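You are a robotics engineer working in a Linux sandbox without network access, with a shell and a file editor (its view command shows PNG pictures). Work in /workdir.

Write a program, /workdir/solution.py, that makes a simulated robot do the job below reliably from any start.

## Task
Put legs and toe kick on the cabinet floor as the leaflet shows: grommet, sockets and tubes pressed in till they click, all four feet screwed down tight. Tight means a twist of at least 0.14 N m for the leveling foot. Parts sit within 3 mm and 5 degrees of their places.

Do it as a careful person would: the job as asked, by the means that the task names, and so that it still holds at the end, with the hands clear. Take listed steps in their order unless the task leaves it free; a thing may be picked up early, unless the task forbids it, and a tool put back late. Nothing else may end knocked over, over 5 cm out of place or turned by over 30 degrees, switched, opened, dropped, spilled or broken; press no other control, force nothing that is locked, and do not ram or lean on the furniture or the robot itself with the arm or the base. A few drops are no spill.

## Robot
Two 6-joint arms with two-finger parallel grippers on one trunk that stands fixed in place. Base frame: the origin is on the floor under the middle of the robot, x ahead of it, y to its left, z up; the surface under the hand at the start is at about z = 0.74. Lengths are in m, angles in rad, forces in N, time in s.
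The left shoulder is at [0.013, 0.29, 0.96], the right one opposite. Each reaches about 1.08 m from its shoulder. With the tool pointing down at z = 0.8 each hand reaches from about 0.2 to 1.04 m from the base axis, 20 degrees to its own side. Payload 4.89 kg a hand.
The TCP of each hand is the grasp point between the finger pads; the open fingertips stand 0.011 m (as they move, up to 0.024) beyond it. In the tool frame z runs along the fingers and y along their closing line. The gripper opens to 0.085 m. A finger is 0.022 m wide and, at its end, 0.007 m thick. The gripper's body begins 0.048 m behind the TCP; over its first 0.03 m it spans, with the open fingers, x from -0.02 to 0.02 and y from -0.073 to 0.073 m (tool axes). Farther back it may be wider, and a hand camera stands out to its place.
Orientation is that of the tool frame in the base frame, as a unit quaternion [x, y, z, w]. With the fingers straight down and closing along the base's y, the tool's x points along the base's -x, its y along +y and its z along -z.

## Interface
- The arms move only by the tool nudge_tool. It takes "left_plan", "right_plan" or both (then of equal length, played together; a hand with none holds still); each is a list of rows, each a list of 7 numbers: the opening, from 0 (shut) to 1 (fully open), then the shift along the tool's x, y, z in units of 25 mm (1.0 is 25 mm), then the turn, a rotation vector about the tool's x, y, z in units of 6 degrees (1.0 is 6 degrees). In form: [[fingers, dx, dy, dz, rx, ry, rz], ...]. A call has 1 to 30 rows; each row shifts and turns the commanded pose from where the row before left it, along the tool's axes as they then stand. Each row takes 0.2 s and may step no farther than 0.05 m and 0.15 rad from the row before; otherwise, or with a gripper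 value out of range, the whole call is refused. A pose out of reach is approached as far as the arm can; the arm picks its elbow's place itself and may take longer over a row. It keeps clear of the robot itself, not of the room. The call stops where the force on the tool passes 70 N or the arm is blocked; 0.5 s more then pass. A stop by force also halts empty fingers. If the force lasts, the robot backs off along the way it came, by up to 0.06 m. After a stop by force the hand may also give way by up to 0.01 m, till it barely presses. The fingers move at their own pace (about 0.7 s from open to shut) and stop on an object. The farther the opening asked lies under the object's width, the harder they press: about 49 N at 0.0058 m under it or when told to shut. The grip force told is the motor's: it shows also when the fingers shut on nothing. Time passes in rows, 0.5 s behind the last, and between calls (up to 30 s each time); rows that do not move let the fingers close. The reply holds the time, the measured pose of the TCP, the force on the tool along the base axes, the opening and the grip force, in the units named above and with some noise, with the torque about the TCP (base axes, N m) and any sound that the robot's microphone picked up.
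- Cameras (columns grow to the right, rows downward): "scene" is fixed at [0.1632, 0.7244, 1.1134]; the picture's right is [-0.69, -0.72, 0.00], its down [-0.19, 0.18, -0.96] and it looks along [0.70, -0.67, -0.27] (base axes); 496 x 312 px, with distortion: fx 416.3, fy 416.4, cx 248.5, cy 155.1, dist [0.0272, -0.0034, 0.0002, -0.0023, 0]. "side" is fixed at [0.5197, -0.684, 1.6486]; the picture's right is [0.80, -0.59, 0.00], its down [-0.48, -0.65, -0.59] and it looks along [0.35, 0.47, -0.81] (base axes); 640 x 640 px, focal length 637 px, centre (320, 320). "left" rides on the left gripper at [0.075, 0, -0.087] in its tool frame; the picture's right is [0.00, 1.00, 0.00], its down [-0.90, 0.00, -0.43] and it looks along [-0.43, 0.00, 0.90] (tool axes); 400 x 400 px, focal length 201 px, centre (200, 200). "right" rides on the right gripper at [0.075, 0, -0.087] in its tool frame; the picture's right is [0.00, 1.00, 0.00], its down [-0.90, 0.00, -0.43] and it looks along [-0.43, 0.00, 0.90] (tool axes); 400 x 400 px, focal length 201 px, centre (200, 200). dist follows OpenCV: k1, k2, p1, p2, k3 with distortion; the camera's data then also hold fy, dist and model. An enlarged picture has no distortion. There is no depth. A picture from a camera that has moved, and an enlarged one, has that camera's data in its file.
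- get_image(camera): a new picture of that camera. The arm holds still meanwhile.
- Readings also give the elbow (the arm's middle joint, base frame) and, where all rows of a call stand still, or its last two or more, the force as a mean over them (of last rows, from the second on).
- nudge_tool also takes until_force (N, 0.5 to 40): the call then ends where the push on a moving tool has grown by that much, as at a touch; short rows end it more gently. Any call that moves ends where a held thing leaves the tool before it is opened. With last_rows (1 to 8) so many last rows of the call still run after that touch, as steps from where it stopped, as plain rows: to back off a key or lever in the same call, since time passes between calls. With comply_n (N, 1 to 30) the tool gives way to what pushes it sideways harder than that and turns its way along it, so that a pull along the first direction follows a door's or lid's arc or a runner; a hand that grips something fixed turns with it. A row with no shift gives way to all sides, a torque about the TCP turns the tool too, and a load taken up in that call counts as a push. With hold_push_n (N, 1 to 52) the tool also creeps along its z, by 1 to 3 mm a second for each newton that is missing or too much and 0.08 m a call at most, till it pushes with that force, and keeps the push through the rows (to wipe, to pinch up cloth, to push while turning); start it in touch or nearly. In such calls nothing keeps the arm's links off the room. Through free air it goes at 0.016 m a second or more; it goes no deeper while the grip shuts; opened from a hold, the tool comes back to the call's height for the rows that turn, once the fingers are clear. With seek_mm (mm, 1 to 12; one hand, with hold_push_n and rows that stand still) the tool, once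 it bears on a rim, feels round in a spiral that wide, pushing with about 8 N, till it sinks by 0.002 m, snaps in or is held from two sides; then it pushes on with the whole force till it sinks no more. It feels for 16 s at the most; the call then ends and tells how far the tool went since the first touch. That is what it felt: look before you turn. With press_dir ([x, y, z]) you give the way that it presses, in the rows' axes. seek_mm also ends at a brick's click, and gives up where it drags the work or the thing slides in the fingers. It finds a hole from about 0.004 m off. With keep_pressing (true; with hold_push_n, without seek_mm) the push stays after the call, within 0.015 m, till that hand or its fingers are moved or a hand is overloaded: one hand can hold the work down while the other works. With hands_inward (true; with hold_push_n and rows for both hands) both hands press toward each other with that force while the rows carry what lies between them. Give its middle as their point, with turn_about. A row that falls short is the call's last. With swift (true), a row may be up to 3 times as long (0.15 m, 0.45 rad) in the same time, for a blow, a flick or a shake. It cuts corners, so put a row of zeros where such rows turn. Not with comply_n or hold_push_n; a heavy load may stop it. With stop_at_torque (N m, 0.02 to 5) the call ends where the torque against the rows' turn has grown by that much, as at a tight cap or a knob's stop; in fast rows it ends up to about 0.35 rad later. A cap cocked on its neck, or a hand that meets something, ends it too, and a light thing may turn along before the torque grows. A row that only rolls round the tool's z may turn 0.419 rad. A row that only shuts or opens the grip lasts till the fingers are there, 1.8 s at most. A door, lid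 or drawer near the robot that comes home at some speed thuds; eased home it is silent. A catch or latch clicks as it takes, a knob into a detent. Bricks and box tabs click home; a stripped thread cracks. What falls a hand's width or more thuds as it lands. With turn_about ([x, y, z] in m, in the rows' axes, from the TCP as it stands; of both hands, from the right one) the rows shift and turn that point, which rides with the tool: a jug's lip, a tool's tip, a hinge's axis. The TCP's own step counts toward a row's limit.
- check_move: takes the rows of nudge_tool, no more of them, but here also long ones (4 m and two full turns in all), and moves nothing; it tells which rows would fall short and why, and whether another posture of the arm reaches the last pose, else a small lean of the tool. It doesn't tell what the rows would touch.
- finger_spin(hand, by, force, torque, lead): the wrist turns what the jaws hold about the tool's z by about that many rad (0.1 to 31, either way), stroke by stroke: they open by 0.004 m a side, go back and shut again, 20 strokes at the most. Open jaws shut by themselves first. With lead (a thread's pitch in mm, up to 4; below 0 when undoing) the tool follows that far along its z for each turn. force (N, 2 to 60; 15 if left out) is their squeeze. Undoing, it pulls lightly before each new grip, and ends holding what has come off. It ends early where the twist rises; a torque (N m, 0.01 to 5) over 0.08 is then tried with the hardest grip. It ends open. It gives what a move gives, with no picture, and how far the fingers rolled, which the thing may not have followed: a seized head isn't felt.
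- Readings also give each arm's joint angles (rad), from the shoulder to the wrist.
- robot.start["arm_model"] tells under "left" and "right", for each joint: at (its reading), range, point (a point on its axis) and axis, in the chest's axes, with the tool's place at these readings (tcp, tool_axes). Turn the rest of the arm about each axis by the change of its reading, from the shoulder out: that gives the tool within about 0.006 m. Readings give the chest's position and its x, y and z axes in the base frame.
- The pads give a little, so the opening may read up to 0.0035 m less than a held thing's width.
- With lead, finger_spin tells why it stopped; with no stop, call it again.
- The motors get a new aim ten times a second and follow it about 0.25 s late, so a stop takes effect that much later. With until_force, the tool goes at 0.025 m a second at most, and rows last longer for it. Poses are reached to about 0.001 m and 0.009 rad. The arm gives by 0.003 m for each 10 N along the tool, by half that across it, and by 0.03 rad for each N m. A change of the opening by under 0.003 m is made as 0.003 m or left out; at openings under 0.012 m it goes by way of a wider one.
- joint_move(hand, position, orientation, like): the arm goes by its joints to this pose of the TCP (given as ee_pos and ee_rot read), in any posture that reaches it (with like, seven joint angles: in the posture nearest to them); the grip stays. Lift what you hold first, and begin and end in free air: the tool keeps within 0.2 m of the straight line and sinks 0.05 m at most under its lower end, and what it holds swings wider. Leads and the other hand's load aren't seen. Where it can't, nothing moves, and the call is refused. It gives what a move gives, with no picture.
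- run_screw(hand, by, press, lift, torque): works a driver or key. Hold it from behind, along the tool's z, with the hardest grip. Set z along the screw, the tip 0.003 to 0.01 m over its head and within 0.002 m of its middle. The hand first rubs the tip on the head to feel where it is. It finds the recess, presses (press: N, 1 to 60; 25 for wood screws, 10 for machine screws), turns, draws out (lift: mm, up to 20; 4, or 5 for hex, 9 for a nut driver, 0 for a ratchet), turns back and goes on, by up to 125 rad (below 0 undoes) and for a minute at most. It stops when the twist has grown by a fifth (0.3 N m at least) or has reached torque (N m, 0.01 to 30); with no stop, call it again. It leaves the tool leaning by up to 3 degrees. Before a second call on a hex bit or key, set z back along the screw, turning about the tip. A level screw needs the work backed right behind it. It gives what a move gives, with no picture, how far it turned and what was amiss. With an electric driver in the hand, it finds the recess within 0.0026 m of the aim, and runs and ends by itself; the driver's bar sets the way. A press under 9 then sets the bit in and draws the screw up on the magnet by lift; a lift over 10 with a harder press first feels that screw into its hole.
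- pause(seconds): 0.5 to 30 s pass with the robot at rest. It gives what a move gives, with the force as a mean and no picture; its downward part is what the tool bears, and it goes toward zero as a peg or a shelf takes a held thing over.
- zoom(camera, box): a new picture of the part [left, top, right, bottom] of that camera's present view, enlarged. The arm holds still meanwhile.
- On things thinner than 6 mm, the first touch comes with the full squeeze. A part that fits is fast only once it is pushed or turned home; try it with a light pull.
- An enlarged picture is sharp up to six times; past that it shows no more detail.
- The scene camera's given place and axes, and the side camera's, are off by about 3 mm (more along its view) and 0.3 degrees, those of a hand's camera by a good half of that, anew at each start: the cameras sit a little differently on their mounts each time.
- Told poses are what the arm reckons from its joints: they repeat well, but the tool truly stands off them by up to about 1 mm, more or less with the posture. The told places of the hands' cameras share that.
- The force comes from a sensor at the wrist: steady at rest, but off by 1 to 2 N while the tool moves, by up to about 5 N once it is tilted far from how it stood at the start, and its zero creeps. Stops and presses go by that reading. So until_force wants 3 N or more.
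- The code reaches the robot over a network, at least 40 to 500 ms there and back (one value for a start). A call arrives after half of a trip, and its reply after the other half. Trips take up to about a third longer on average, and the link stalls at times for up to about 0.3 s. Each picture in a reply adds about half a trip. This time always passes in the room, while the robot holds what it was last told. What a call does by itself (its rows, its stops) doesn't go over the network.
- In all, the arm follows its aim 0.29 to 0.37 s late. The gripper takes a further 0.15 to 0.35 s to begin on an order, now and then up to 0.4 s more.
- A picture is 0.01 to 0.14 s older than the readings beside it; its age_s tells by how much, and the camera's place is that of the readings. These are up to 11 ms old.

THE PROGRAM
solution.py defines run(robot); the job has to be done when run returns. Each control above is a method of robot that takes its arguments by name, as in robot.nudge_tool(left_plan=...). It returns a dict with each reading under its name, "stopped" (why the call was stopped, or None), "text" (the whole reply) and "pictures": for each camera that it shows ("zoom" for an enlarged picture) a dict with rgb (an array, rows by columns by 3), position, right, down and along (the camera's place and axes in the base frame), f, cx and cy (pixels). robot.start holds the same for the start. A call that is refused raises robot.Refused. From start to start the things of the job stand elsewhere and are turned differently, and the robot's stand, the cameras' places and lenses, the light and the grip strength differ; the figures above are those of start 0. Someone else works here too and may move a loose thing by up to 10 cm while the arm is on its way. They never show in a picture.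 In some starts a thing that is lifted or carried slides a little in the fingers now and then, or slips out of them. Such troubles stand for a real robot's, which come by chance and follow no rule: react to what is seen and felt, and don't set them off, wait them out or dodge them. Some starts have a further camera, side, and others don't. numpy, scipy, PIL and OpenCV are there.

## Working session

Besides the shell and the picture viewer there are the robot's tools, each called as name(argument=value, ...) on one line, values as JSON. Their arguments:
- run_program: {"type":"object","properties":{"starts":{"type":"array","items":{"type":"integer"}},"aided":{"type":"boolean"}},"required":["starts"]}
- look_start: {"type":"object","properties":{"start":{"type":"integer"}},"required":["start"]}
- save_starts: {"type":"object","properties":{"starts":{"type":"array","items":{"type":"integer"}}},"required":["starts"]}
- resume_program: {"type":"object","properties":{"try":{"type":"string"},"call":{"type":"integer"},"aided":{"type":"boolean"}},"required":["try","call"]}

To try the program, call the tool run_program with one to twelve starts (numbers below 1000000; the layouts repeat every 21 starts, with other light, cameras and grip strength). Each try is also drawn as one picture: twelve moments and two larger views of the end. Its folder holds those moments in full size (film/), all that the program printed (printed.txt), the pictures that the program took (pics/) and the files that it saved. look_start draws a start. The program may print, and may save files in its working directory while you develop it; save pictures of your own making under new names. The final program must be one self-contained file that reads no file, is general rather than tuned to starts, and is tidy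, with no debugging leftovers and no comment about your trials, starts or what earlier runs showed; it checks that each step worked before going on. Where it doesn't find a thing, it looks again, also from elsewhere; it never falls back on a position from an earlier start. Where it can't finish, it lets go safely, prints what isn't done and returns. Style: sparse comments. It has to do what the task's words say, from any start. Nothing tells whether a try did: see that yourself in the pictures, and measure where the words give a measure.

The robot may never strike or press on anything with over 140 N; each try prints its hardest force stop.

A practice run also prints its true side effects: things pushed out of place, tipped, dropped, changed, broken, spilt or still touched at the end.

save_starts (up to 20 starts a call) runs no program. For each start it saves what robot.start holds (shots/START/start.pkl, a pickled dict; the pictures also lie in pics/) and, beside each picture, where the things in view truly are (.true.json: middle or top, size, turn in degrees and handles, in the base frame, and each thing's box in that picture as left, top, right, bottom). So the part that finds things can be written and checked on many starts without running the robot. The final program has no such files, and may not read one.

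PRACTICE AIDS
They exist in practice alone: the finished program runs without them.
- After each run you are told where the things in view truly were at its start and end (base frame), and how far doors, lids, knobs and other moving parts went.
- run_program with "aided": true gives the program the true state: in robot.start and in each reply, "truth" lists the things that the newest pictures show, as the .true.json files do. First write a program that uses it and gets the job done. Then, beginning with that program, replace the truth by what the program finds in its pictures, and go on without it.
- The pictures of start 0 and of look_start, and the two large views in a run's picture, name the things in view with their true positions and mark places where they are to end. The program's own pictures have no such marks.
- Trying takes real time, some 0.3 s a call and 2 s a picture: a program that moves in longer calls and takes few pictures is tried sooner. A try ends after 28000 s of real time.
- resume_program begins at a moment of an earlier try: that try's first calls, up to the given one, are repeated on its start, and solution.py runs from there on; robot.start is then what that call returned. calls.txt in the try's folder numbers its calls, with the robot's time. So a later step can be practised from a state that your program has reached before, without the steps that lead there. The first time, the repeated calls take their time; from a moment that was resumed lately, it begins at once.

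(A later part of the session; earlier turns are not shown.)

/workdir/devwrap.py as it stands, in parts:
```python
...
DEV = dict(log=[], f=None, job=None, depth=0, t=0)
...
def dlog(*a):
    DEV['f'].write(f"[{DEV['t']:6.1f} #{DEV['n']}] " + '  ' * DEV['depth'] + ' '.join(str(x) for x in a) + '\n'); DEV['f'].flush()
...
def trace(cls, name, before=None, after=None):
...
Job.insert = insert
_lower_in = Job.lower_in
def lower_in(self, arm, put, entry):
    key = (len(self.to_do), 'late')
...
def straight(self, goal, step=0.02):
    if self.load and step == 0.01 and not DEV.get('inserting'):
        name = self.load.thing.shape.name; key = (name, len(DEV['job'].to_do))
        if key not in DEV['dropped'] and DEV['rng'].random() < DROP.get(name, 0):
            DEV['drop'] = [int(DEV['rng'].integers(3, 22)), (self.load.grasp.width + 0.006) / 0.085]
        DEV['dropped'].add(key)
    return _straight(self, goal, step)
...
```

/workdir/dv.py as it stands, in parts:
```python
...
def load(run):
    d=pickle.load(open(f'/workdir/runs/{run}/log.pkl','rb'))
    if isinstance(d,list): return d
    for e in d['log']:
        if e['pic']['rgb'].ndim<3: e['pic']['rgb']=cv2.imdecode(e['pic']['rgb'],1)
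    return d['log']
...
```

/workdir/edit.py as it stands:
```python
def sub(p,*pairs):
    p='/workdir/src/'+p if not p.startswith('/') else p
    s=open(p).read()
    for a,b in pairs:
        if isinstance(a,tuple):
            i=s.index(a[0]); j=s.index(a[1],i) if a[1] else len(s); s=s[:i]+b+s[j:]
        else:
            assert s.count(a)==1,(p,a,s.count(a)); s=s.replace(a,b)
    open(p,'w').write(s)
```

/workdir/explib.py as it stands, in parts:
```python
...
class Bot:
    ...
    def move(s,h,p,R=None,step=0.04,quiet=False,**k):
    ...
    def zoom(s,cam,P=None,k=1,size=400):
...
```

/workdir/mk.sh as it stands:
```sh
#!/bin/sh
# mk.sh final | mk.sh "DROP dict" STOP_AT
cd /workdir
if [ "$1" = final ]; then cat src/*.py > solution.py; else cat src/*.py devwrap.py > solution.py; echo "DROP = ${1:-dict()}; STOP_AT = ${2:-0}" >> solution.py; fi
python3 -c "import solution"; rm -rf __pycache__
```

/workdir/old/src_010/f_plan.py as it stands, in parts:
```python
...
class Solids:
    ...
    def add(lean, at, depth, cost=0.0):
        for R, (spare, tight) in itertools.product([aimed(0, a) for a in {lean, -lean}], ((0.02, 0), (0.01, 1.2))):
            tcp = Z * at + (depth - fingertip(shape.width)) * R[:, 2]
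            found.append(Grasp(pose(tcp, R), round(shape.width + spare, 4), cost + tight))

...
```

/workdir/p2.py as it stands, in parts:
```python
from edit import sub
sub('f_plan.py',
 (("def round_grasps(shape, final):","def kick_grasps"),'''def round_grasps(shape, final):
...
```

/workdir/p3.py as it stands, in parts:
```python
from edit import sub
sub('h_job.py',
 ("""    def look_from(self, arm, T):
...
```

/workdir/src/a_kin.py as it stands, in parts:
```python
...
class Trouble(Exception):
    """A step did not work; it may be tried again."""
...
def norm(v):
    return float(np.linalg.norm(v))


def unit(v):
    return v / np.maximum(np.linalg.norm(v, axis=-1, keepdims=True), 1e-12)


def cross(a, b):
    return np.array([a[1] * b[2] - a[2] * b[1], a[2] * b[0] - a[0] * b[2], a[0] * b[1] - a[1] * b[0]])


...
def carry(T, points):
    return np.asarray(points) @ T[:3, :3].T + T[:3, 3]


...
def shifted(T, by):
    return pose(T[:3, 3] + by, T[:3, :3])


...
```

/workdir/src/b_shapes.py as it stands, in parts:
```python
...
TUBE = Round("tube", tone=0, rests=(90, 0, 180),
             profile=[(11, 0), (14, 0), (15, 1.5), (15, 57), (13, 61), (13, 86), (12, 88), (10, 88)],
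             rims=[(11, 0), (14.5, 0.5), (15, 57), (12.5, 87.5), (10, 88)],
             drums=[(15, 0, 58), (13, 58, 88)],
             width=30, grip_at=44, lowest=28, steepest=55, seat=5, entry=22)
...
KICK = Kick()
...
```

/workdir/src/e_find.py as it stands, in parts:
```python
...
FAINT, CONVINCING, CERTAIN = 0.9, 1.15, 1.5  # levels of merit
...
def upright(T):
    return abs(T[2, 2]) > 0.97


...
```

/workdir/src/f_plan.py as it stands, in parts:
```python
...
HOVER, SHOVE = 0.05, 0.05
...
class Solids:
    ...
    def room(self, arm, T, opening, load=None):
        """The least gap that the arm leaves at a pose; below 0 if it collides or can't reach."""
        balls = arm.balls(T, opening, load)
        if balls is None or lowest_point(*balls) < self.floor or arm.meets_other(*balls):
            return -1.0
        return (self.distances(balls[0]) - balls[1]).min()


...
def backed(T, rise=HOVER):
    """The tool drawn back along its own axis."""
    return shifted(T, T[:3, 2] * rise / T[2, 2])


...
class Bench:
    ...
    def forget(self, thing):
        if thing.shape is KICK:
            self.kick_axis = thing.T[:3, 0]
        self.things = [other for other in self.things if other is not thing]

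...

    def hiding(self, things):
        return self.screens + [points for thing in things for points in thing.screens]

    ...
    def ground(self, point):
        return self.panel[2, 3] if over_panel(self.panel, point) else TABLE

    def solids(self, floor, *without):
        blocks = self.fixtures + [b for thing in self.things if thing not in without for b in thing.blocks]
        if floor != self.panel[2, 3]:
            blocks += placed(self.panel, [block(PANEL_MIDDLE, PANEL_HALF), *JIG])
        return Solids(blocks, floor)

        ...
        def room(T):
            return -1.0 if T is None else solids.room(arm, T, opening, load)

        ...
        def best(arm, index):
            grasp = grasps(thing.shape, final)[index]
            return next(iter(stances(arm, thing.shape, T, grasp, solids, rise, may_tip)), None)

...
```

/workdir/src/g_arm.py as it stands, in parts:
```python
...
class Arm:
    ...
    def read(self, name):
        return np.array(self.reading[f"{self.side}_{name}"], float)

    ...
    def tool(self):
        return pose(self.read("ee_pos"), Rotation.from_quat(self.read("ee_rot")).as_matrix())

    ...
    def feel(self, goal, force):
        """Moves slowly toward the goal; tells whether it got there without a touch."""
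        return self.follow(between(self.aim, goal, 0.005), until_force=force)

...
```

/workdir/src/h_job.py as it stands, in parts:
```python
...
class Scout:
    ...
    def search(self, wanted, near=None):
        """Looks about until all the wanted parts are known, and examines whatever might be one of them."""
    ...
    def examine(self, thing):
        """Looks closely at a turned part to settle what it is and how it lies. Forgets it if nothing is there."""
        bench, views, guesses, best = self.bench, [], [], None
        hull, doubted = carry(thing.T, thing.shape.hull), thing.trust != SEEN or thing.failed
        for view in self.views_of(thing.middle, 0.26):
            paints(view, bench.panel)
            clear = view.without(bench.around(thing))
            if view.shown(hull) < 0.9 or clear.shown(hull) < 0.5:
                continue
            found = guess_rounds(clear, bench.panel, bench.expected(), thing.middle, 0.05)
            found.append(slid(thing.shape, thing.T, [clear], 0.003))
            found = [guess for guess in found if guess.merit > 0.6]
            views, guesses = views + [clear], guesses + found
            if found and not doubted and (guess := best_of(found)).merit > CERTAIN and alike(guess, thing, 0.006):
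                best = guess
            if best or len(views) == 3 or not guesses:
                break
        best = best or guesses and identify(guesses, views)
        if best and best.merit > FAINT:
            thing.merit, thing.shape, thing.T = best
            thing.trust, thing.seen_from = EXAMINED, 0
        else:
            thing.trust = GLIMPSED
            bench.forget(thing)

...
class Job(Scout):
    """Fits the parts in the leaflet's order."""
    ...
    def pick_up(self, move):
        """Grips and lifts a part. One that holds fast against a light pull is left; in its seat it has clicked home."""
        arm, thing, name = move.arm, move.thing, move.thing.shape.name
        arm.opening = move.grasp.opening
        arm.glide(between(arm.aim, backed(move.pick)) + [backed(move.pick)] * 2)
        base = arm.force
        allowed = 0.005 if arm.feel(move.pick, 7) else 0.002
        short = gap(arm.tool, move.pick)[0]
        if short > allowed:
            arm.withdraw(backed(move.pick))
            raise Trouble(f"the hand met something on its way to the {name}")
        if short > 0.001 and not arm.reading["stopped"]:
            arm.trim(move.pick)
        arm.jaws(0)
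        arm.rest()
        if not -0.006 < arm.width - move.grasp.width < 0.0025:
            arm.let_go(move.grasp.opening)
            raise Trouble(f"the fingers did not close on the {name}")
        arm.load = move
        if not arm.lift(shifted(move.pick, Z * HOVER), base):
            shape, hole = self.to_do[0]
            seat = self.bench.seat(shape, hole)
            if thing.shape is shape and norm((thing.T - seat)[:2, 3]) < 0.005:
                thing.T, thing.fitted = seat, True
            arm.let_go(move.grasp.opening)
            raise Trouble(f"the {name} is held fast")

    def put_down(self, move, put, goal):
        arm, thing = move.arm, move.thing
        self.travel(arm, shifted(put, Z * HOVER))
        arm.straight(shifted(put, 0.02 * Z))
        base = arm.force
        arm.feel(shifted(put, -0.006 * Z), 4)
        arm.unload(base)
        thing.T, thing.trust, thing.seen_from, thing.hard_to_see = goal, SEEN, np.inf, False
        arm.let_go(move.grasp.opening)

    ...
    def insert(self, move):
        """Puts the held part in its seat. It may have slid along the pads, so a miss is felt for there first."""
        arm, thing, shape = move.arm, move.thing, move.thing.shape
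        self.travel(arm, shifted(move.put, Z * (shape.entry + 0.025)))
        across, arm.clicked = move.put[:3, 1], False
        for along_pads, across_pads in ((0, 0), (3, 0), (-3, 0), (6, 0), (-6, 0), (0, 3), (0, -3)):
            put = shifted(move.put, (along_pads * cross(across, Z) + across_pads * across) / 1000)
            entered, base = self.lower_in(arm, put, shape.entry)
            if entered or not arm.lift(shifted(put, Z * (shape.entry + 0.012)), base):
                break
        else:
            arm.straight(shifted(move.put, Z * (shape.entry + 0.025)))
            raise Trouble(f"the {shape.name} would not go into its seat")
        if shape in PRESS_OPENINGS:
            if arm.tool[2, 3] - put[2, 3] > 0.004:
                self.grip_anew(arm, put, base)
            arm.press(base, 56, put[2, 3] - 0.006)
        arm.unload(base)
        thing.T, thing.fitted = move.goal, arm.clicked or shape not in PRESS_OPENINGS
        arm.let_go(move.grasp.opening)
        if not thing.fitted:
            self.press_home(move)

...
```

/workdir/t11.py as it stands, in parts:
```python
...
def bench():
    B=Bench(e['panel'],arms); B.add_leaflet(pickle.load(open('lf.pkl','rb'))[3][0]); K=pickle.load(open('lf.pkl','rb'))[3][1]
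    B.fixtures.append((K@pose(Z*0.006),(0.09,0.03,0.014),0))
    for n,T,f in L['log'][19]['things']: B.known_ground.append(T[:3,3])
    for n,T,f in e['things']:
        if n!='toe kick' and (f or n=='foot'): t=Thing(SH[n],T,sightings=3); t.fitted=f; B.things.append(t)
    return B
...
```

View /workdir/view/a.png

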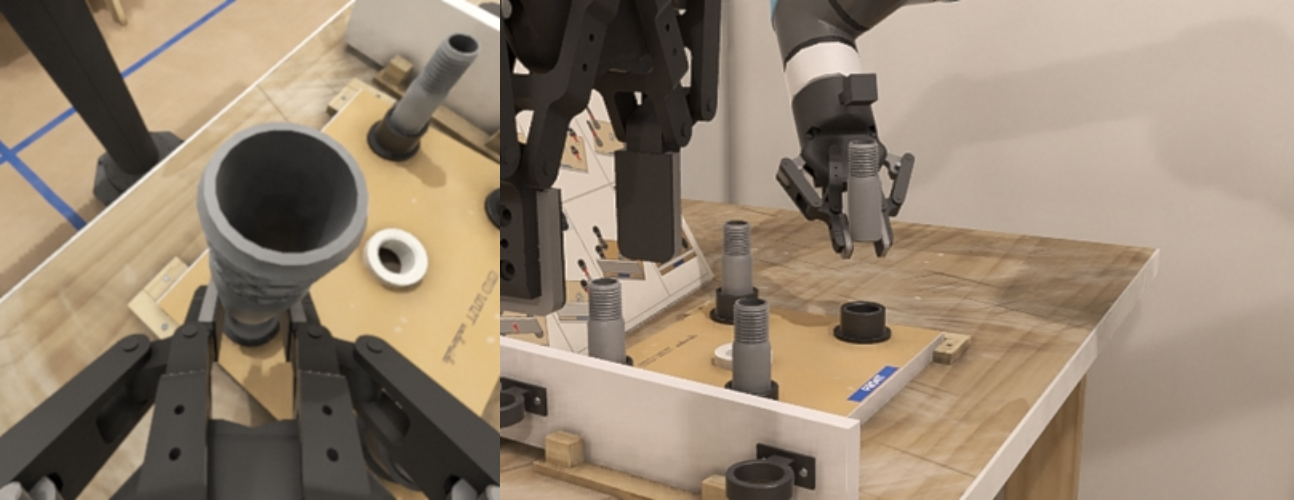

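```bash
cd /workdir && cat > solution.py <<'EOF'
import cv2
def run(robot):
    z = robot.zoom(camera="right", box=[0, 0, 400, 400])
    for t in z.get("truth") or []:
        if "tube" in t["name"] and t["centre"][2] < 0.79: print(t["name"], t["centre"], t["yaw"], t["tilt"])
    cv2.imwrite("a_hand.png", z["pictures"]["zoom"]["rgb"][:, :, ::-1])
EOF
python3 - <<'EOF'
import pickle,glob,collections
c=collections.Counter()
for f in sorted(glob.glob('/workdir/runs/0*_start*/log.pkl')):
    if int(f.split('/')[3][:3])>13: continue
    d=pickle.load(open(f,'rb')); L=d if isinstance(d,list) else d['log']
    for e in L:
        if e.get('load'): c[f.split('/')[3][:3],e['load']]+=1
print(c)
EOF
```

```text
Counter({('010', 'tube'): 20, ('010', 'socket'): 16, ('010', 'grommet'): 5})
```

resume_program(try="019_start304", call=282, aided=true)

```text
start 304: the program ran to its end; ended at 551 s after 1 calls; force stops 0; side effects: none; picture: runs/021_start304/film.png
truly, at the start (base frame, m): toe kick board middle [0.797, 0.145, 0.785], turned -7.0 degrees; pipe grommet middle [0.975, -0.469, 0.751], turned 75.0 degrees; leg socket middle [0.755, -0.516, 0.759], turned -137.0 degrees; leg socket middle [0.7, -0.336, 0.759], turned 86.0 degrees; leg socket middle [0.65, -0.234, 0.759], turned -124.0 degrees; leg socket middle [0.903, -0.313, 0.759], turned 115.0 degrees; leg tube middle [0.651, -0.135, 0.755], turned 33.0 degrees; leg tube middle [0.673, -0.476, 0.755], turned -106.0 degrees; leg tube middle [0.973, -0.582, 0.755], turned -143.0 degrees; leg tube middle [0.842, -0.407, 0.755], turned 167.0 degrees; leveling foot middle [0.822, 0.373, 0.758], turned 26.0 degrees; leveling foot middle [0.94, 0.304, 0.758], turned 87.0 degrees; leveling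 foot middle [0.77, 0.249, 0.758], turned -101.0 degrees; leveling foot middle [1.013, 0.237, 0.758], turned 86.0 degrees; slotted rest middle [0.794, 0.119, 0.754], turned -7.0 degrees
truly, at the end (base frame, m): toe kick board middle [0.797, 0.145, 0.785], turned -7.0 degrees; pipe grommet middle [0.835, -0.1, 0.757], turned 95.0 degrees; leg socket middle [0.901, -0.215, 0.766], turned -116.0 degrees; leg socket middle [0.77, 0.015, 0.766], turned 106.0 degrees; leg socket middle [0.9, 0.015, 0.766], turned -136.0 degrees; leg socket middle [0.771, -0.215, 0.766], turned 65.0 degrees; leg tube middle [0.77, 0.015, 0.807], turned -161.0 degrees; leg tube middle [0.901, -0.215, 0.807], turned -180.0 degrees; leg tube middle [0.9, 0.015, 0.807], turned -160.0 degrees; leg tube middle [0.789, -0.39, 0.755], turned -103.0 degrees; leveling foot middle [0.822, 0.373, 0.758], turned 26.0 degrees; leveling foot middle [0.94, 0.304, 0.758], turned 87.0 degrees; leveling foot middle [0.77, 0.249, 0.758], turned -101.0 degrees; leveling foot middle [1.013, 0.237, 0.758], turned 86.0 degrees; cabinet floor panel middle [0.826, -0.1, 0.749], turned -90.0 degrees; leaflet middle [1.091, -0.161, 0.873], turned -85.0 degrees
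leg tube [0.789, -0.39, 0.755] -103.0 90
```

```bash
cd /workdir && cp old/final_018.py solution.py && sed -n '1,200p' src/c_view.py | sed -n '/^class View/,$p' | cut -c1-125; grep -n '^def \|^class \|^[A-Z_, ]* = ' src/e_find.py; sed -n '/^def appraised/,/^def slid/p;/^def slid/,/^$/p' src/e_find.py
```

```text
class View:
    """One picture of a hand camera."""

    def __init__(self, picture, tcp, opening, correction):
        axes = np.column_stack([picture["right"], picture["down"], picture["along"]])
        self.tool = pose(tcp, turn(rotvec(axes)) @ CAMERA_MOUNT[:3, :3].T)
        self.f, self.centre = picture["f"], np.array([picture["cx"], picture["cy"]]) - 0.5
        self.correct(correction)
        self.rgb = np.float32(picture["rgb"])
        soft = cv2.GaussianBlur(self.rgb, (0, 0), 0.7) + 4
        self.light, self.tint = np.log(soft.mean(axis=2)), np.log(soft[..., 2] / soft[..., 0])
        self.free = np.zeros(self.light.shape, np.float32)
        self.free[2:-2, 2:-2] = 1
        for block in hand_blocks(opening):
            self.blank(self.free, carry(self.tool, block), 3)
        self.slopes, self.paints = {}, {}

    def correct(self, correction):
        self.T = self.tool @ CAMERA_MOUNT @ correction
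        self.eye = self.T[:3, 3]

    def project(self, points):
        p = (points - self.eye) @ self.T[:3, :3]
        return self.centre + self.f * p[..., :2] / np.maximum(p[..., 2:], 0.005)

    def on_level(self, uv, z):
        rays = np.concatenate([(uv - self.centre) / self.f, np.ones(uv.shape[:-1] + (1,))], axis=-1) @ self.T[:3, :3].T
        return self.eye + rays * (z - self.eye[2]) / np.minimum(rays[..., 2:], -0.05)

    def blank(self, image, points, rim=1):
        hull = cv2.convexHull(np.clip(self.project(points), -3000, 3000).round().astype(np.int32))
        cv2.fillConvexPoly(image, hull, 0)
        cv2.polylines(image, [hull], True, 0, rim)

    def without(self, screens):
        """The same view with the hulls of these groups of points left out."""
        view = copy.copy(self)
        view.free = self.free.copy()
        for points in screens:
            self.blank(view.free, points, 5)
        return view

    def shown(self, points):
        return float(sample(self.free, self.project(points)).mean())

    def slope(self, blur):
        """Gradients of brightness and tint, scaled so that a step reads as its height."""
        if blur not in self.slopes:
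            layers = []
            for image, sigma in ((self.rgb.mean(axis=2), blur), (self.tint, np.hypot(blur, 1))):
                soft = cv2.GaussianBlur(image, (0, 0), sigma) * (2.5 * np.hypot(sigma, 0.7))
                layers += np.gradient(soft)[::-1]
            self.slopes[blur] = np.dstack(layers).astype(np.float32)
        return self.slopes[blur]


class Outline:
    """The edges of a shape that a view shows, scored against the picture for small moves of the shape."""

    def __init__(self, shape, T, view):
        self.view = view
        eye = carry(inverse(T), view.eye)
        points, tangents, tones = shape.edges(eye)
        sight = unit(eye - points)
        across = unit(np.cross(sight, tangents))
        march = np.r_[-0.06:-0.01:0.003, -0.01:0.012:0.001, 0.012:0.09:0.003]
        hits = [shape.inside((points + s * across)[:, None] + march[:, None] * sight[:, None]) for s in (-5e-4, 5e-4)]
        hidden = np.logical_and(*[h[:, march > 0.0025].any(axis=1) for h in hits])
        outward = hits[0].any(axis=1).astype(int) - hits[1].any(axis=1)
        across[outward < 0] *= -1
        self.points, self.outer, self.tones = carry(T, points[~hidden]), outward[~hidden] != 0, tones[~hidden]
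        self.normals = unit(view.project(carry(T, (points + 1e-3 * across)[~hidden])) - view.project(self.points))
        self.scale = view.f / ((carry(T, shape.middle) - view.eye) @ view.T[:3, 2])
        self.seen = sample(view.free, view.project(self.points)) > 0.99

    def moved(self, moves, which):
        return self.view.project(carry_each(moves, self.points[which]))

    def strengths(self, moves, blur):
        g, n = sample(self.view.slope(blur), self.moved(moves, self.seen)), self.normals[self.seen]
        step, tint = (g[..., :2] * n).sum(axis=-1), (g[..., 2:] * n).sum(axis=-1)
        outer, tones = self.outer[self.seen], self.tones[self.seen]
        step = np.where(outer & (tones < 0), np.maximum(step, 0), np.abs(step))
        step = np.where(outer & (tones >= 0), 0.4 * step + 200 * np.maximum(-tint, 0), step)
        return np.log1p(step / 15) * np.where(outer, 1, 0.7)

    def contrasts(self, moves, image):
        """How much more of the image there is just inside the silhouette than just outside it."""
        which = self.seen & self.outer
        if which.sum() < 12:
            return np.zeros((len(moves), 1))
        uv, step = self.moved(moves, which), self.normals[which] * max(1.5, 0.003 * self.scale)
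        inner = 0.6 * sample(image, uv - step) + 0.4 * sample(image, uv - 2 * step)
        return inner - sample(image, uv + step)


def small_moves(pivot, shifts, turns, counts):
    """A grid of rigid moves; shifts and turns are vectors that give each freedom's reach."""
    grid = corners(*[np.linspace(-1, 1, count) for count in counts])
    rotations = Rotation.from_rotvec(grid[:, len(shifts):] @ np.reshape(turns, (-1, 3)))
    return poses(pivot + grid[:, :len(shifts)] @ np.array(shifts), rotations) @ pose(-pivot)


def outlines_in(views, shape, T):
    return [outline for view in views if (outline := Outline(shape, T, view)).seen.sum() >= 15]


def fit(shape, T, views, shifts, turns=(), finest=0.0001):
    """Moves a shape onto its edges in the pictures. Gives their mean strength there and its pose."""
    shifts, turns = np.array(shifts, float), np.array(turns, float)
    while outlines := outlines_in(views, shape, T):
        step = norm(shifts[0]) / 4
        moves = small_moves(carry(T, shape.middle), shifts, turns, [9] * (len(shifts) + len(turns)))
        blurs = [max(0.7, round(0.6 * step * outline.scale)) for outline in outlines]
        scores = np.hstack([outline.strengths(moves, blur) for outline, blur in zip(outlines, blurs)]).mean(axis=1)
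        T = moves[scores.argmax()] @ T
        if step <= finest:
            return float(scores.max()), T
        shifts, turns = shifts * 0.4, turns * 0.4
    return 0.0, T


def evolve(score, frames, reach):
    """The best pose that random steps of shrinking size lead to from the given ones, as (score, pose)."""
    rng = np.random.default_rng(0)
    for size in np.geomspace(1, 0.05, 16):
        best = frames[np.argsort(-score(frames))[:15]]
        parents = np.repeat(best, 600 // len(best), axis=0)
        spread = size * np.array(reach) * rng.normal(size=(len(parents), 6)) * (rng.random((len(parents), 6)) < 0.6)
        frames = np.vstack([best, parents @ poses(spread[:, :3], Rotation.from_rotvec(spread[:, 3:]))])
    scores = score(frames)
    return float(scores.max()), frames[scores.argmax()]


def settle(shape, T, views, reach):
    """Like fit, but the shape may move freely."""
    strength = 0.0
    for _ in range(2):
        outlines, middle = outlines_in(views, shape, T), T @ pose(shape.middle)

        def score(frames):
            return np.hstack([outline.strengths(frames @ inverse(middle), 1) for outline in outlines]).mean(axis=1)

        if outlines:
            strength, best = evolve(score, middle[None], reach)
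            T = best @ pose(-shape.middle)
    return strength, T
4:FAINT, CONVINCING, CERTAIN = 0.9, 1.15, 1.5  # levels of merit
7:def over_panel(panel, points, margin=0.0):
11:def within_range(points):
17:def against_wood(view, panel):
28:def paints(view, panel):
39:def plastic_in(view, panel):
43:def resting(shape, rest, where, yaw):
45:    T = pose(where, turn(Z * yaw) @ shape.rests[rest])
49:def upright(T):
53:def flipped(shape, T):
58:def merit(shape, T, view):
76:def appraised(shape, T, views):
80:def best_of(guesses):
84:def slid(shape, T, views, reach=0.006):
86:    T = fit(shape, T, views, [reach * X, reach * Y], [] if upright(T) else [27 * reach * Z], 0.00025)[1]
90:def spot_resting(shape, rest, where, view):
94:        T = resting(shape, rest, where, yaw)
105:def spot_slanting(shape, centre, views):
109:        T = standing(centre, turn(Z * 2.4 * k) @ [np.sqrt(1 - z * z), 0, z]) @ pose(-shape.middle)
118:def guess_rounds(view, panel, shapes, near=None, reach=0.17, tumbled=True):
138:def distinct(guesses):
147:def identify(guesses, views):
162:def alike(one, other, within):
167:def same_place(one, other):
173:def overlap(one, other):
178:class Evidence:
191:def find_kick(views, panel, screens):
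228:def find_leaflet(views, panel):
def appraised(shape, T, views):
    return Guess(np.mean([merit(shape, T, view) for view in views]), shape, T)


def best_of(guesses):
    return max(guesses, key=lambda guess: guess.merit)


def slid(shape, T, views, reach=0.006):
def slid(shape, T, views, reach=0.006):
    """A turned part, slid on its ground to where it fits the pictures best."""
    T = fit(shape, T, views, [reach * X, reach * Y], [] if upright(T) else [27 * reach * Z], 0.00025)[1]
    return appraised(shape, T, views)
```

```bash
cd /workdir && cat > t34.py <<'EOF'
import re,glob,collections,numpy as np
W=collections.defaultdict(list); D=collections.defaultdict(list); P=collections.defaultdict(list)
for f in sorted(glob.glob('runs/01[4-9]_start*/trace.txt')):
    L=open(f).read().split('\n'); name=None
    for i,l in enumerate(L):
        m=re.search(r'= (plan|clearing) \w+ (.*?) at .*open ([\d.]+) gc ([\d.]+)',l)
        if m: name,op,gc=m[2],float(m[3]),float(m[4])
        if 'PICK_UP' in l:
            for x in L[i+1:i+7]:
                w=re.search(r'\. [lr] 1 o=0 .* w ([\d.]+) ([\d.]+)',x)
                if w:
                    tight=abs(gc%0.5-0.2)<1e-6
                    wd=round(op-(0.01 if tight else 0.02),3); W[name,wd].append(float(w[1])*1000-wd*1000); break
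        m=re.search(r'= lower_in True off \[(.*?)\]',l)
        if m:
            z=float(m[1].split()[2]); D[name].append(z)
            if z<-2.5: print(f.split('/')[1],l[:16],name,z,'stopped' in L[i-1])
        if 'PUT_DOWN' in l:
            for x in L[i+1:i+8]:
                if "until_force': 4" in x: P[name].append('stopped' in x); break
for k,v in sorted(W.items()): v=np.sort(v); print(k,len(v),v[:4].round(1),np.median(v).round(1),v[-3:].round(1))
for k,v in D.items(): v=np.sort(v); print(k,len(v),v[:4],np.median(v),v[-3:])
print({k:(sum(v),len(v)) for k,v in P.items()})
EOF
python3 t34.py
```

```text
019_start304 [ 565.7 #290]    tube -4.9 False
('foot', 0.04) 32 [-2.1 -1.9 -1.9 -1.2] -0.2 [0.8 1.5 2. ]
('foot', 0.054) 258 [-2.2 -2.2 -2.1 -2.1] -1.0 [-0.3  0.   0.1]
('grommet', 0.039) 1 [-0.1] -0.1 [-0.1]
('grommet', 0.05) 91 [-50.   -4.1  -4.   -4. ] -1.6 [0.1 0.1 0.1]
('socket', 0.042) 294 [-2.1 -2.1 -2.1 -2.1] -0.6 [ 9.2 11.6 11.6]
('socket', 0.054) 2 [-0.5 -0.4] -0.4 [-0.5 -0.4]
('toe kick', 0.016) 65 [-0.2 -0.2 -0.1 -0.1] 0.0 [0.1 0.1 0.1]
('toe kick', 0.043) 22 [-0.2 -0.2 -0.2 -0.2] -0.2 [-0.2 -0.2 -0.1]
('tube', 0.026) 11 [0.1 0.7 0.7 0.8] 0.9 [0.9 1.  1.2]
('tube', 0.03) 322 [-1.3 -1.2 -1.2 -1.2] -0.1 [0.1 0.1 0.4]
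grommet 61 [-0.8  0.   0.3  0.4] 1.4 [3.6 3.8 7.6]
socket 239 [-0.8 -0.4 -0.1  0.3] 1.6 [8.  8.2 8.2]
tube 230 [-4.9  0.2  0.2  0.2] 2.0 [12.1 12.6 13.9]
toe kick 50 [-1.1 -0.4 -0.4 -0.3] 0.8500000000000001 [2.2 2.9 4. ]
foot 213 [-1.3 -1.1 -1.  -0.9] 0.2 [5.9 6.5 6.6]
{'tube': (64, 64), 'toe kick': (22, 22), 'foot': (24, 24), 'grommet': (7, 7), 'socket': (5, 5)}
```

```bash
cd /workdir && python3 - <<'EOF'
from edit import sub
sub('f_plan.py',
('''    def hiding(self, things):''','''    def is_fitted(self, guess):
        """Whether a guess is merely another reading of a part that is already fitted."""
        middle = carry(guess.T, guess.shape.middle)
        return any(norm(middle - thing.middle) < 0.02 for thing in self.things if thing.fitted)

    def hiding(self, things):'''))
sub('h_job.py',
('''            found = [guess for guess in found if guess.merit > 0.6]
''','''            found = [guess for guess in found if guess.merit > 0.6 and not bench.is_fitted(guess)]
'''),
('''        if best and best.merit > FAINT:
''','''        if best and best.merit > FAINT and not bench.is_fitted(best):
'''),
('''        if not -0.006 < arm.width - move.grasp.width < 0.0025:
''','''        if not -(0.0025 if thing.shape is TUBE else 0.006) < arm.width - move.grasp.width < 0.0025:
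'''),
('''            if thing.shape is shape and norm((thing.T - seat)[:2, 3]) < 0.005:
''','''            if thing.shape is not shape:
                self.bench.forget(thing)
            elif norm((thing.T - seat)[:2, 3]) < 0.005:
'''),
('''        arm.feel(shifted(put, -0.006 * Z), 4)
''','''        if arm.feel(shifted(put, -0.006 * Z), 4):
            arm.feel(shifted(put, -HOVER * Z), 4)
'''),
('''        across, arm.clicked = move.put[:3, 1], False
''','''        across, arm.clicked, seated = move.put[:3, 1], False, False
'''),
('''base):
                break
        else:
            arm.straight(shifted(move.put, Z * (shape.entry + 0.025)))
            raise Trouble(f"the {shape.name} would not go into its seat")
''','''base):
                seated = arm.tool[2, 3] > put[2, 3] - 0.004  # any deeper, and the hand has met nothing
                break
        if not seated:
            arm.straight(shifted(move.put, Z * (shape.entry + 0.025)))
            raise Trouble(f"the {shape.name} was not felt in its seat")
'''))
sub('/workdir/devwrap.py',
('''_lower_in = Job.lower_in
''','''_make = Job.make
def make(self, move):
    key = (len(self.to_do), 'slide'); t = move.thing; r = DEV['rng2']
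    if key not in DEV['dropped'] and r.random() < DROP.get('slide', 0) * (2 if t.shape in (TUBE, KICK) else 0.6):
        if t.shape is KICK: d = t.T[:3, 0] * r.uniform(0.01, 0.09)
        elif t.shape is TUBE and not upright(t.T): d = t.T[:3, 2] * r.uniform(0.008, 0.055)
        else: d = unit(cross(move.pick[:3, 1], Z)) * r.uniform(0.004, 0.02)
        d = d * r.choice([-1, 1]); pick = shifted(move.pick, d); S = self.bench.solids(self.bench.ground(t.middle), t)
        if all(S.room(move.arm, T, move.grasp.opening) > 0.002 for T in (pick, backed(pick), shifted(pick, Z * HOVER))):
            dlog(f'FAKE SLIDE{norm(d) * 1000 * (np.sign(d @ t.T[:3, 2]) if t.shape is TUBE else 1):.0f}'); move = move._replace(pick=pick)
    DEV['dropped'].add(key)
    return _make(self, move)
Job.make = make
_lower_in = Job.lower_in
'''))
EOF
./mk.sh final; python3 fake.py | tail -3; sed -n '/def insert/,/def press_home/p' src/h_job.py; ./mk.sh "{'slide':0.3}"
```

```text
attrs never read set()
attrs unknown {'_replace'}
long lines []
    def insert(self, move):
        """Puts the held part in its seat. It may have slid along the pads, so a miss is felt for there first."""
        arm, thing, shape = move.arm, move.thing, move.thing.shape
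        self.travel(arm, shifted(move.put, Z * (shape.entry + 0.025)))
        across, arm.clicked, seated = move.put[:3, 1], False, False
        for along_pads, across_pads in ((0, 0), (3, 0), (-3, 0), (6, 0), (-6, 0), (0, 3), (0, -3)):
            put = shifted(move.put, (along_pads * cross(across, Z) + across_pads * across) / 1000)
            entered, base = self.lower_in(arm, put, shape.entry)
            if entered or not arm.lift(shifted(put, Z * (shape.entry + 0.012)), base):
                seated = arm.tool[2, 3] > put[2, 3] - 0.004  # any deeper, and the hand has met nothing
                break
        if not seated:
            arm.straight(shifted(move.put, Z * (shape.entry + 0.025)))
            raise Trouble(f"the {shape.name} was not felt in its seat")
        if shape in PRESS_OPENINGS:
            if arm.tool[2, 3] - put[2, 3] > 0.004:
                self.grip_anew(arm, put, base)
            arm.press(base, 56, put[2, 3] - 0.006)
        arm.unload(base)
        thing.T, thing.fitted = move.goal, arm.clicked or shape not in PRESS_OPENINGS
        arm.let_go(move.grasp.opening)
        if not thing.fitted:
            self.press_home(move)

    def press_home(self, move):
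```

run_program(starts=[304,320,321,322,323,324,325,326], aided=true)

```text
start 304: the program ran to its end; ended at 1962 s after 975 calls; force stops 0; side effects: none; picture: runs/022_start304/film.png
truly, at the start (base frame, m): toe kick board middle [0.797, 0.145, 0.785], turned -7.0 degrees; pipe grommet middle [0.975, -0.469, 0.751], turned 75.0 degrees; leg socket middle [0.755, -0.516, 0.759], turned -137.0 degrees; leg socket middle [0.7, -0.336, 0.759], turned 86.0 degrees; leg socket middle [0.65, -0.234, 0.759], turned -124.0 degrees; leg socket middle [0.903, -0.313, 0.759], turned 115.0 degrees; leg tube middle [0.651, -0.135, 0.755], turned 33.0 degrees; leg tube middle [0.673, -0.476, 0.755], turned -106.0 degrees; leg tube middle [0.973, -0.582, 0.755], turned -143.0 degrees; leg tube middle [0.842, -0.407, 0.755], turned 167.0 degrees; leveling foot middle [0.822, 0.373, 0.758], turned 26.0 degrees; leveling foot middle [0.94, 0.304, 0.758], turned 87.0 degrees; leveling foot middle [0.77, 0.249, 0.758], turned -101.0 degrees; leveling foot middle [1.013, 0.237, 0.758], turned 86.0 degrees; slotted rest middle [0.794, 0.119, 0.754], turned -7.0 degrees
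truly, at the end (base frame, m): toe kick board middle [0.757, -0.176, 0.795], turned -90.0 degrees; pipe grommet middle [0.835, -0.1, 0.757], turned 95.0 degrees; leg socket middle [0.9, -0.215, 0.766], turned -112.0 degrees; leg socket middle [0.77, 0.014, 0.766], turned 108.0 degrees; leg socket middle [0.9, 0.015, 0.766], turned -136.0 degrees; leg socket middle [0.77, -0.216, 0.766], turned 65.0 degrees; leg tube middle [0.9, 0.015, 0.807], turned -150.0 degrees; leg tube middle [0.77, -0.216, 0.807], turned -55.0 degrees; leg tube middle [0.77, 0.014, 0.807], turned -148.0 degrees; leg tube middle [0.9, -0.215, 0.807], turned -81.0 degrees; leveling foot middle [0.77, 0.014, 0.848], turned -4.0 degrees; leveling foot middle [0.9, 0.015, 0.848], turned 67.0 degrees; leveling foot middle [0.9, -0.215, 0.848], turned -140.0 degrees; leveling foot middle [0.77, -0.216, 0.848], turned 66.0 degrees
Trying again: the fingers did not close on the tube.
Trying again: the fingers did not close on the tube.
Trying again: the fingers did not close on the tube.
Trying again: the tube was not felt in its seat.
left to do 0 time 1962.3 cpu 199

start 320: the program ran to its end; ended at 2026 s after 1008 calls; force stops 0; side effects: none; picture: runs/022_start320/film.png
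truly, at the start (base frame, m): toe kick board middle [0.882, 0.197, 0.785], turned 4.0 degrees; pipe grommet middle [0.72, -0.49, 0.751], turned 88.0 degrees; leg socket middle [0.945, -0.506, 0.759], turned -114.0 degrees; leg socket middle [0.856, -0.286, 0.759], turned 162.0 degrees; leg socket middle [0.964, -0.262, 0.759], turned -146.0 degrees; leg socket middle [0.709, -0.237, 0.759], turned -95.0 degrees; leg tube middle [0.819, -0.355, 0.755], turned 179.0 degrees; leg tube middle [1.088, -0.436, 0.755], turned -45.0 degrees; leg tube middle [0.974, -0.372, 0.755], turned 32.0 degrees; leg tube middle [0.825, -0.465, 0.755], turned -101.0 degrees; leveling foot middle [0.872, 0.461, 0.758], turned 177.0 degrees; leveling foot middle [0.751, 0.446, 0.758], turned -97.0 degrees; leveling foot middle [0.903, 0.301, 0.758], turned 76.0 degrees; leveling foot middle [1.108, 0.346, 0.758], turned -153.0 degrees; cabinet floor panel middle [0.875, -0.05, 0.749], turned -90.0 degrees; slotted rest middle [0.884, 0.171, 0.754], turned 4.0 degrees
truly, at the end (base frame, m): toe kick board middle [0.808, -0.051, 0.795], turned -90.0 degrees; pipe grommet middle [0.885, -0.051, 0.757], turned 134.0 degrees; leg socket middle [0.821, 0.065, 0.766], turned -86.0 degrees; leg socket middle [0.95, -0.166, 0.766], turned 171.0 degrees; leg socket middle [0.82, -0.165, 0.766], turned 163.0 degrees; leg socket middle [0.951, 0.064, 0.766], turned -84.0 degrees; leg tube middle [0.95, -0.166, 0.807], turned -111.0 degrees; leg tube middle [0.82, -0.165, 0.807], turned 177.0 degrees; leg tube middle [0.821, 0.065, 0.807], turned -145.0 degrees; leg tube middle [0.951, 0.064, 0.807], turned -161.0 degrees; leveling foot middle [0.821, 0.065, 0.848], turned 147.0 degrees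; leveling foot middle [0.82, -0.165, 0.848], turned -137.0 degrees; leveling foot middle [0.951, 0.064, 0.848], turned 66.0 degrees; leveling foot middle [0.95, -0.166, 0.848], turned 177.0 degrees
Trying again: the socket did not click.
Trying again: the tube was not felt in its seat.
left to do 0 time 2025.8 cpu 183

start 321: the program ran to its end; ended at 2044 s after 863 calls; force stops 0; side effects: none; picture: runs/022_start321/film.png
truly, at the start (base frame, m): toe kick board middle [0.803, 0.26, 0.785], turned 1.0 degrees; pipe grommet middle [0.972, -0.375, 0.751], turned -16.0 degrees; leg socket middle [0.645, 0.008, 0.759], turned 177.0 degrees; leg socket middle [0.686, -0.263, 0.759], turned -8.0 degrees; leg socket middle [0.665, -0.465, 0.759], turned -31.0 degrees; leg socket middle [0.999, -0.288, 0.759], turned -57.0 degrees; leg tube middle [0.797, -0.251, 0.755], turned -5.0 degrees; leg tube middle [0.677, -0.357, 0.755], turned -62.0 degrees; leg tube middle [1.128, -0.391, 0.755], turned -39.0 degrees; leg tube middle [0.847, -0.353, 0.755], turned 36.0 degrees; leveling foot middle [0.656, 0.416, 0.758], turned -158.0 degrees; leveling foot middle [0.818, 0.384, 0.758], turned 63.0 degrees; leveling foot middle [0.924, 0.427, 0.758], turned 139.0 degrees; leveling foot middle [1.099, 0.37, 0.758], turned -25.0 degrees; slotted rest middle [0.804, 0.234, 0.754], turned 1.0 degrees
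truly, at the end (base frame, m): toe kick board middle [0.757, -0.102, 0.795], turned -90.0 degrees; pipe grommet middle [0.835, -0.051, 0.757], turned 13.0 degrees; leg socket middle [0.9, 0.064, 0.766], turned -173.0 degrees; leg socket middle [0.77, 0.064, 0.766], turned -29.0 degrees; leg socket middle [0.9, -0.166, 0.766], turned -1.0 degrees; leg socket middle [0.77, -0.166, 0.766], turned -47.0 degrees; leg tube middle [0.9, -0.166, 0.807], turned 81.0 degrees; leg tube middle [0.9, 0.064, 0.807], turned -160.0 degrees; leg tube middle [0.77, -0.166, 0.807], turned -154.0 degrees; leg tube middle [0.77, 0.064, 0.807], turned -140.0 degrees; leveling foot middle [0.77, 0.064, 0.848], turned 172.0 degrees; leveling foot middle [0.9, -0.166, 0.848], turned 23.0 degrees; leveling foot middle [0.9, 0.064, 0.848], turned 120.0 degrees; leveling foot middle [0.77, -0.166, 0.848], turned -55.0 degrees; slotted rest middle [0.804, 0.234, 0.754], turned 1.0 degrees
left to do 0 time 2043.6 cpu 252

start 322: the program ran to its end; ended at 1753 s after 803 calls; force stops 0; side effects: none; picture: runs/022_start322/film.png
truly, at the start (base frame, m): toe kick board middle [0.777, 0.312, 0.785], turned -8.0 degrees; pipe grommet middle [0.651, -0.318, 0.751], turned 42.0 degrees; leg socket middle [0.654, -0.218, 0.759], turned -67.0 degrees; leg socket middle [0.772, -0.328, 0.759], turned -107.0 degrees; leg socket middle [0.879, -0.309, 0.759], turned -3.0 degrees; leg socket middle [1.002, -0.387, 0.759], turned -122.0 degrees; leg tube middle [0.737, -0.447, 0.755], turned -67.0 degrees; leg tube middle [0.815, -0.204, 0.755], turned 172.0 degrees; leg tube middle [0.982, -0.187, 0.755], turned 85.0 degrees; leg tube middle [0.959, -0.538, 0.755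], turned 149.0 degrees; leveling foot middle [0.741, 0.422, 0.758], turned 87.0 degrees; leveling foot middle [0.632, 0.106, 0.758], turned -129.0 degrees; leveling foot middle [1.002, 0.21, 0.758], turned -22.0 degrees; leveling foot middle [0.957, 0.517, 0.758], turned -7.0 degrees; slotted rest middle [0.773, 0.286, 0.754], turned -8.0 degrees; cabinet floor panel middle [0.825, 0.0, 0.749], turned -90.0 degrees
truly, at the end (base frame, m): toe kick board middle [0.757, -0.002, 0.795], turned -90.0 degrees; pipe grommet middle [0.835, -0.001, 0.757], turned 87.0 degrees; leg socket middle [0.901, 0.114, 0.766], turned -8.0 degrees; leg socket middle [0.771, 0.114, 0.766], turned -68.0 degrees; leg socket middle [0.9, -0.116, 0.766], turned 8.0 degrees; leg socket middle [0.77, -0.116, 0.766], turned -112.0 degrees; leg tube middle [0.9, -0.116, 0.807], turned -170.0 degrees; leg tube middle [0.901, 0.114, 0.807], turned -103.0 degrees; leg tube middle [0.771, 0.114, 0.807], turned -135.0 degrees; leg tube middle [0.77, -0.116, 0.807], turned -50.0 degrees; leveling foot middle [0.901, 0.114, 0.848], turned 67.0 degrees; leveling foot middle [0.9, -0.116, 0.848], turned -149.0 degrees; leveling foot middle [0.77, -0.116, 0.848], turned -52.0 degrees; leveling foot middle [0.771, 0.114, 0.848], turned -27.0 degrees; slotted rest middle [0.773, 0.287, 0.754], turned -9.0 degrees
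Trying again: the fingers did not close on the grommet.
Trying again: the fingers did not close on the tube.
Trying again: the fingers did not close on the tube.
left to do 0 time 1752.7 cpu 191

start 323: the program ran to its end; ended at 1973 s after 894 calls; force stops 0; side effects: none; picture: runs/022_start323/film.png
truly, at the start (base frame, m): toe kick board middle [0.802, 0.241, 0.785], turned 5.0 degrees; pipe grommet middle [0.886, -0.259, 0.751], turned 165.0 degrees; leg socket middle [0.862, -0.364, 0.759], turned 114.0 degrees; leg socket middle [0.652, -0.086, 0.759], turned 95.0 degrees; leg socket middle [0.715, -0.264, 0.759], turned 115.0 degrees; leg socket middle [0.967, -0.403, 0.759], turned 175.0 degrees; leg tube middle [0.662, -0.369, 0.755], turned 9.0 degrees; leg tube middle [0.785, -0.354, 0.755], turned 94.0 degrees; leg tube middle [0.649, -0.511, 0.755], turned 95.0 degrees; leg tube middle [0.827, -0.468, 0.755], turned 140.0 degrees; leveling foot middle [0.64, 0.366, 0.758], turned 5.0 degrees; leveling foot middle [0.775, 0.342, 0.758], turned -91.0 degrees; leveling foot middle [0.758, 0.448, 0.758], turned -5.0 degrees; leveling foot middle [1.059, 0.249, 0.758], turned 38.0 degrees; slotted rest middle [0.804, 0.215, 0.754], turned 5.0 degrees
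truly, at the end (base frame, m): toe kick board middle [0.757, -0.051, 0.795], turned -90.0 degrees; pipe grommet middle [0.835, -0.05, 0.757], turned 132.0 degrees; leg socket middle [0.9, -0.166, 0.766], turned 134.0 degrees; leg socket middle [0.901, 0.064, 0.766], turned 114.0 degrees; leg socket middle [0.771, 0.065, 0.766], turned 65.0 degrees; leg socket middle [0.77, -0.165, 0.766], turned -158.0 degrees; leg tube middle [0.9, -0.166, 0.807], turned -170.0 degrees; leg tube middle [0.771, 0.065, 0.807], turned -150.0 degrees; leg tube middle [0.77, -0.165, 0.807], turned 84.0 degrees; leg tube middle [0.901, 0.064, 0.807], turned -95.0 degrees; leveling foot middle [0.901, 0.064, 0.848], turned -16.0 degrees; leveling foot middle [0.771, 0.065, 0.848], turned -116.0 degrees; leveling foot middle [0.9, -0.166, 0.848], turned -45.0 degrees; leveling foot middle [0.77, -0.165, 0.848], turned 48.0 degrees
Trying again: the fingers did not close on the socket.
Trying again: the tube did not click.
left to do 0 time 1972.8 cpu 200

start 324: the program ran to its end; ended at 2155 s after 952 calls; force stops 0; side effects: none; picture: runs/022_start324/film.png
truly, at the start (base frame, m): toe kick board middle [0.805, 0.321, 0.785], turned 0.0 degrees; pipe grommet middle [0.953, -0.269, 0.751], turned -119.0 degrees; leg socket middle [0.643, -0.089, 0.759], turned 39.0 degrees; leg socket middle [0.65, 0.035, 0.759], turned 40.0 degrees; leg socket middle [0.841, -0.315, 0.759], turned -113.0 degrees; leg socket middle [0.695, -0.396, 0.759], turned 128.0 degrees; leg tube middle [0.811, -0.388, 0.755], turned 175.0 degrees; leg tube middle [0.68, -0.285, 0.755], turned 154.0 degrees; leg tube middle [0.838, -0.174, 0.755], turned 45.0 degrees;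 leg tube middle [1.048, -0.43, 0.755], turned 156.0 degrees; leveling foot middle [0.915, 0.522, 0.758], turned 100.0 degrees; leveling foot middle [0.762, 0.43, 0.758], turned -124.0 degrees; leveling foot middle [0.881, 0.413, 0.758], turned 126.0 degrees; leveling foot middle [0.657, 0.51, 0.758], turned -115.0 degrees; slotted rest middle [0.805, 0.295, 0.754], turned 0.0 degrees; cabinet floor panel middle [0.826, 0.05, 0.749], turned -90.0 degrees
truly, at the end (base frame, m): toe kick board middle [0.757, 0.086, 0.795], turned -89.0 degrees; pipe grommet middle [0.835, 0.05, 0.757], turned -97.0 degrees; leg socket middle [0.77, 0.165, 0.766], turned 49.0 degrees; leg socket middle [0.9, 0.165, 0.766], turned 150.0 degrees; leg socket middle [0.77, -0.065, 0.766], turned -89.0 degrees; leg socket middle [0.9, -0.065, 0.766], turned 152.0 degrees; leg tube middle [0.77, 0.165, 0.807], turned 57.0 degrees; leg tube middle [0.9, 0.165, 0.807], turned -110.0 degrees; leg tube middle [0.77, -0.065, 0.807], turned -57.0 degrees; leg tube middle [0.9, -0.065, 0.807], turned -80.0 degrees; leveling foot middle [0.77, -0.065, 0.848], turned 49.0 degrees; leveling foot middle [0.77, 0.165, 0.848], turned -145.0 degrees; leveling foot middle [0.9, 0.165, 0.848], turned 106.0 degrees; leveling foot middle [0.9, -0.065, 0.848], turned -165.0 degrees; slotted rest middle [0.805, 0.295, 0.754], turned 0.0 degrees
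Looking again: the socket slipped out of the fingers.
Trying again: the fingers did not close on the tube.
left to do 0 time 2155.1 cpu 232

start 325: the program ran to its end; ended at 2088 s after 927 calls; force stops 0; side effects: none; picture: runs/022_start325/film.png
truly, at the start (base frame, m): toe kick board middle [0.797, 0.145, 0.785], turned -7.0 degrees; pipe grommet middle [0.975, -0.469, 0.751], turned 75.0 degrees; leg socket middle [0.755, -0.516, 0.759], turned -137.0 degrees; leg socket middle [0.7, -0.336, 0.759], turned 86.0 degrees; leg socket middle [0.65, -0.234, 0.759], turned -124.0 degrees; leg socket middle [0.903, -0.313, 0.759], turned 115.0 degrees; leg tube middle [0.651, -0.135, 0.755], turned 33.0 degrees; leg tube middle [0.673, -0.476, 0.755], turned -106.0 degrees; leg tube middle [0.973, -0.582, 0.755], turned -143.0 degrees; leg tube middle [0.842, -0.407, 0.755], turned 167.0 degrees; leveling foot middle [0.822, 0.373, 0.758], turned 26.0 degrees; leveling foot middle [0.94, 0.304, 0.758], turned 87.0 degrees; leveling foot middle [0.77, 0.249, 0.758], turned -101.0 degrees; leveling foot middle [1.013, 0.237, 0.758], turned 86.0 degrees; slotted rest middle [0.794, 0.119, 0.754], turned -7.0 degrees; cabinet floor panel middle [0.825, -0.1, 0.749], turned -90.0 degrees
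truly, at the end (base frame, m): toe kick board middle [0.757, -0.1, 0.795], turned -90.0 degrees; pipe grommet middle [0.835, -0.101, 0.757], turned 95.0 degrees; leg socket middle [0.9, -0.216, 0.766], turned -108.0 degrees; leg socket middle [0.77, 0.015, 0.766], turned 106.0 degrees; leg socket middle [0.9, 0.014, 0.766], turned -145.0 degrees; leg socket middle [0.77, -0.215, 0.766], turned 65.0 degrees; leg tube middle [0.9, -0.216, 0.807], turned -173.0 degrees; leg tube middle [0.77, -0.215, 0.807], turned -179.0 degrees; leg tube middle [0.9, 0.014, 0.807], turned -160.0 degrees; leg tube middle [0.77, 0.015, 0.807], turned -60.0 degrees; leveling foot middle [0.77, 0.015, 0.848], turned -4.0 degrees; leveling foot middle [0.9, 0.014, 0.848], turned 74.0 degrees; leveling foot middle [0.9, -0.216, 0.848], turned -141.0 degrees; leveling foot middle [0.77, -0.215, 0.848], turned 66.0 degrees
Trying again: the socket did not click.
Trying again: the tube was not felt in its seat.
Trying again: the fingers did not close on the toe kick.
left to do 0 time 2087.9 cpu 188

start 326: the program ran to its end; ended at 2101 s after 1143 calls; force stops 0; side effects: none; picture: runs/022_start326/film.png
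truly, at the start (base frame, m): toe kick board middle [0.814, 0.332, 0.785], turned 10.0 degrees; pipe grommet middle [0.788, -0.271, 0.751], turned 123.0 degrees; leg socket middle [0.648, -0.192, 0.759], turned -42.0 degrees; leg socket middle [0.752, -0.184, 0.759], turned -96.0 degrees; leg socket middle [0.952, -0.281, 0.759], turned -36.0 degrees; leg socket middle [0.941, -0.193, 0.759], turned -171.0 degrees; leg tube middle [0.766, -0.429, 0.755], turned -158.0 degrees; leg tube middle [0.912, -0.49, 0.755], turned 179.0 degrees; leg tube middle [0.667, -0.4, 0.754], turned -165.0 degrees; leg tube middle [0.675, -0.335, 0.754], turned 86.0 degrees; leveling foot middle [0.65, 0.093, 0.758], turned -118.0 degrees; leveling foot middle [0.726, 0.535, 0.758], turned -90.0 degrees; leveling foot middle [0.651, 0.211, 0.758], turned -87.0 degrees; leveling foot middle [1.079, 0.399, 0.758], turned 18.0 degrees; slotted rest middle [0.819, 0.306, 0.754], turned 10.0 degrees; cabinet floor panel middle [0.826, 0.05, 0.749], turned -90.0 degrees
truly, at the end (base frame, m): toe kick board middle [0.758, -0.019, 0.795], turned -90.0 degrees; pipe grommet middle [0.835, 0.05, 0.757], turned 138.0 degrees; leg socket middle [0.9, 0.165, 0.766], turned -11.0 degrees; leg socket middle [0.77, 0.165, 0.766], turned -77.0 degrees; leg socket middle [0.9, -0.065, 0.766], turned -26.0 degrees; leg socket middle [0.77, -0.065, 0.766], turned -161.0 degrees; leg tube middle [0.77, -0.065, 0.807], turned -49.0 degrees; leg tube middle [0.77, 0.165, 0.807], turned -70.0 degrees; leg tube middle [0.9, 0.165, 0.807], turned -161.0 degrees; leg tube middle [0.9, -0.065, 0.807], turned 175.0 degrees; leveling foot middle [0.9, 0.165, 0.848], turned -108.0 degrees; leveling foot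 middle [0.77, 0.165, 0.848], turned -114.0 degrees; leveling foot middle [0.9, -0.065, 0.848], turned -77.0 degrees; leveling foot middle [0.77, -0.065, 0.848], turned 11.0 degrees; slotted rest middle [0.819, 0.306, 0.754], turned 10.0 degrees
Trying again: the grommet did not click.
Trying again: the foot was not felt in its seat.
left to do 0 time 2100.7 cpu 166
```

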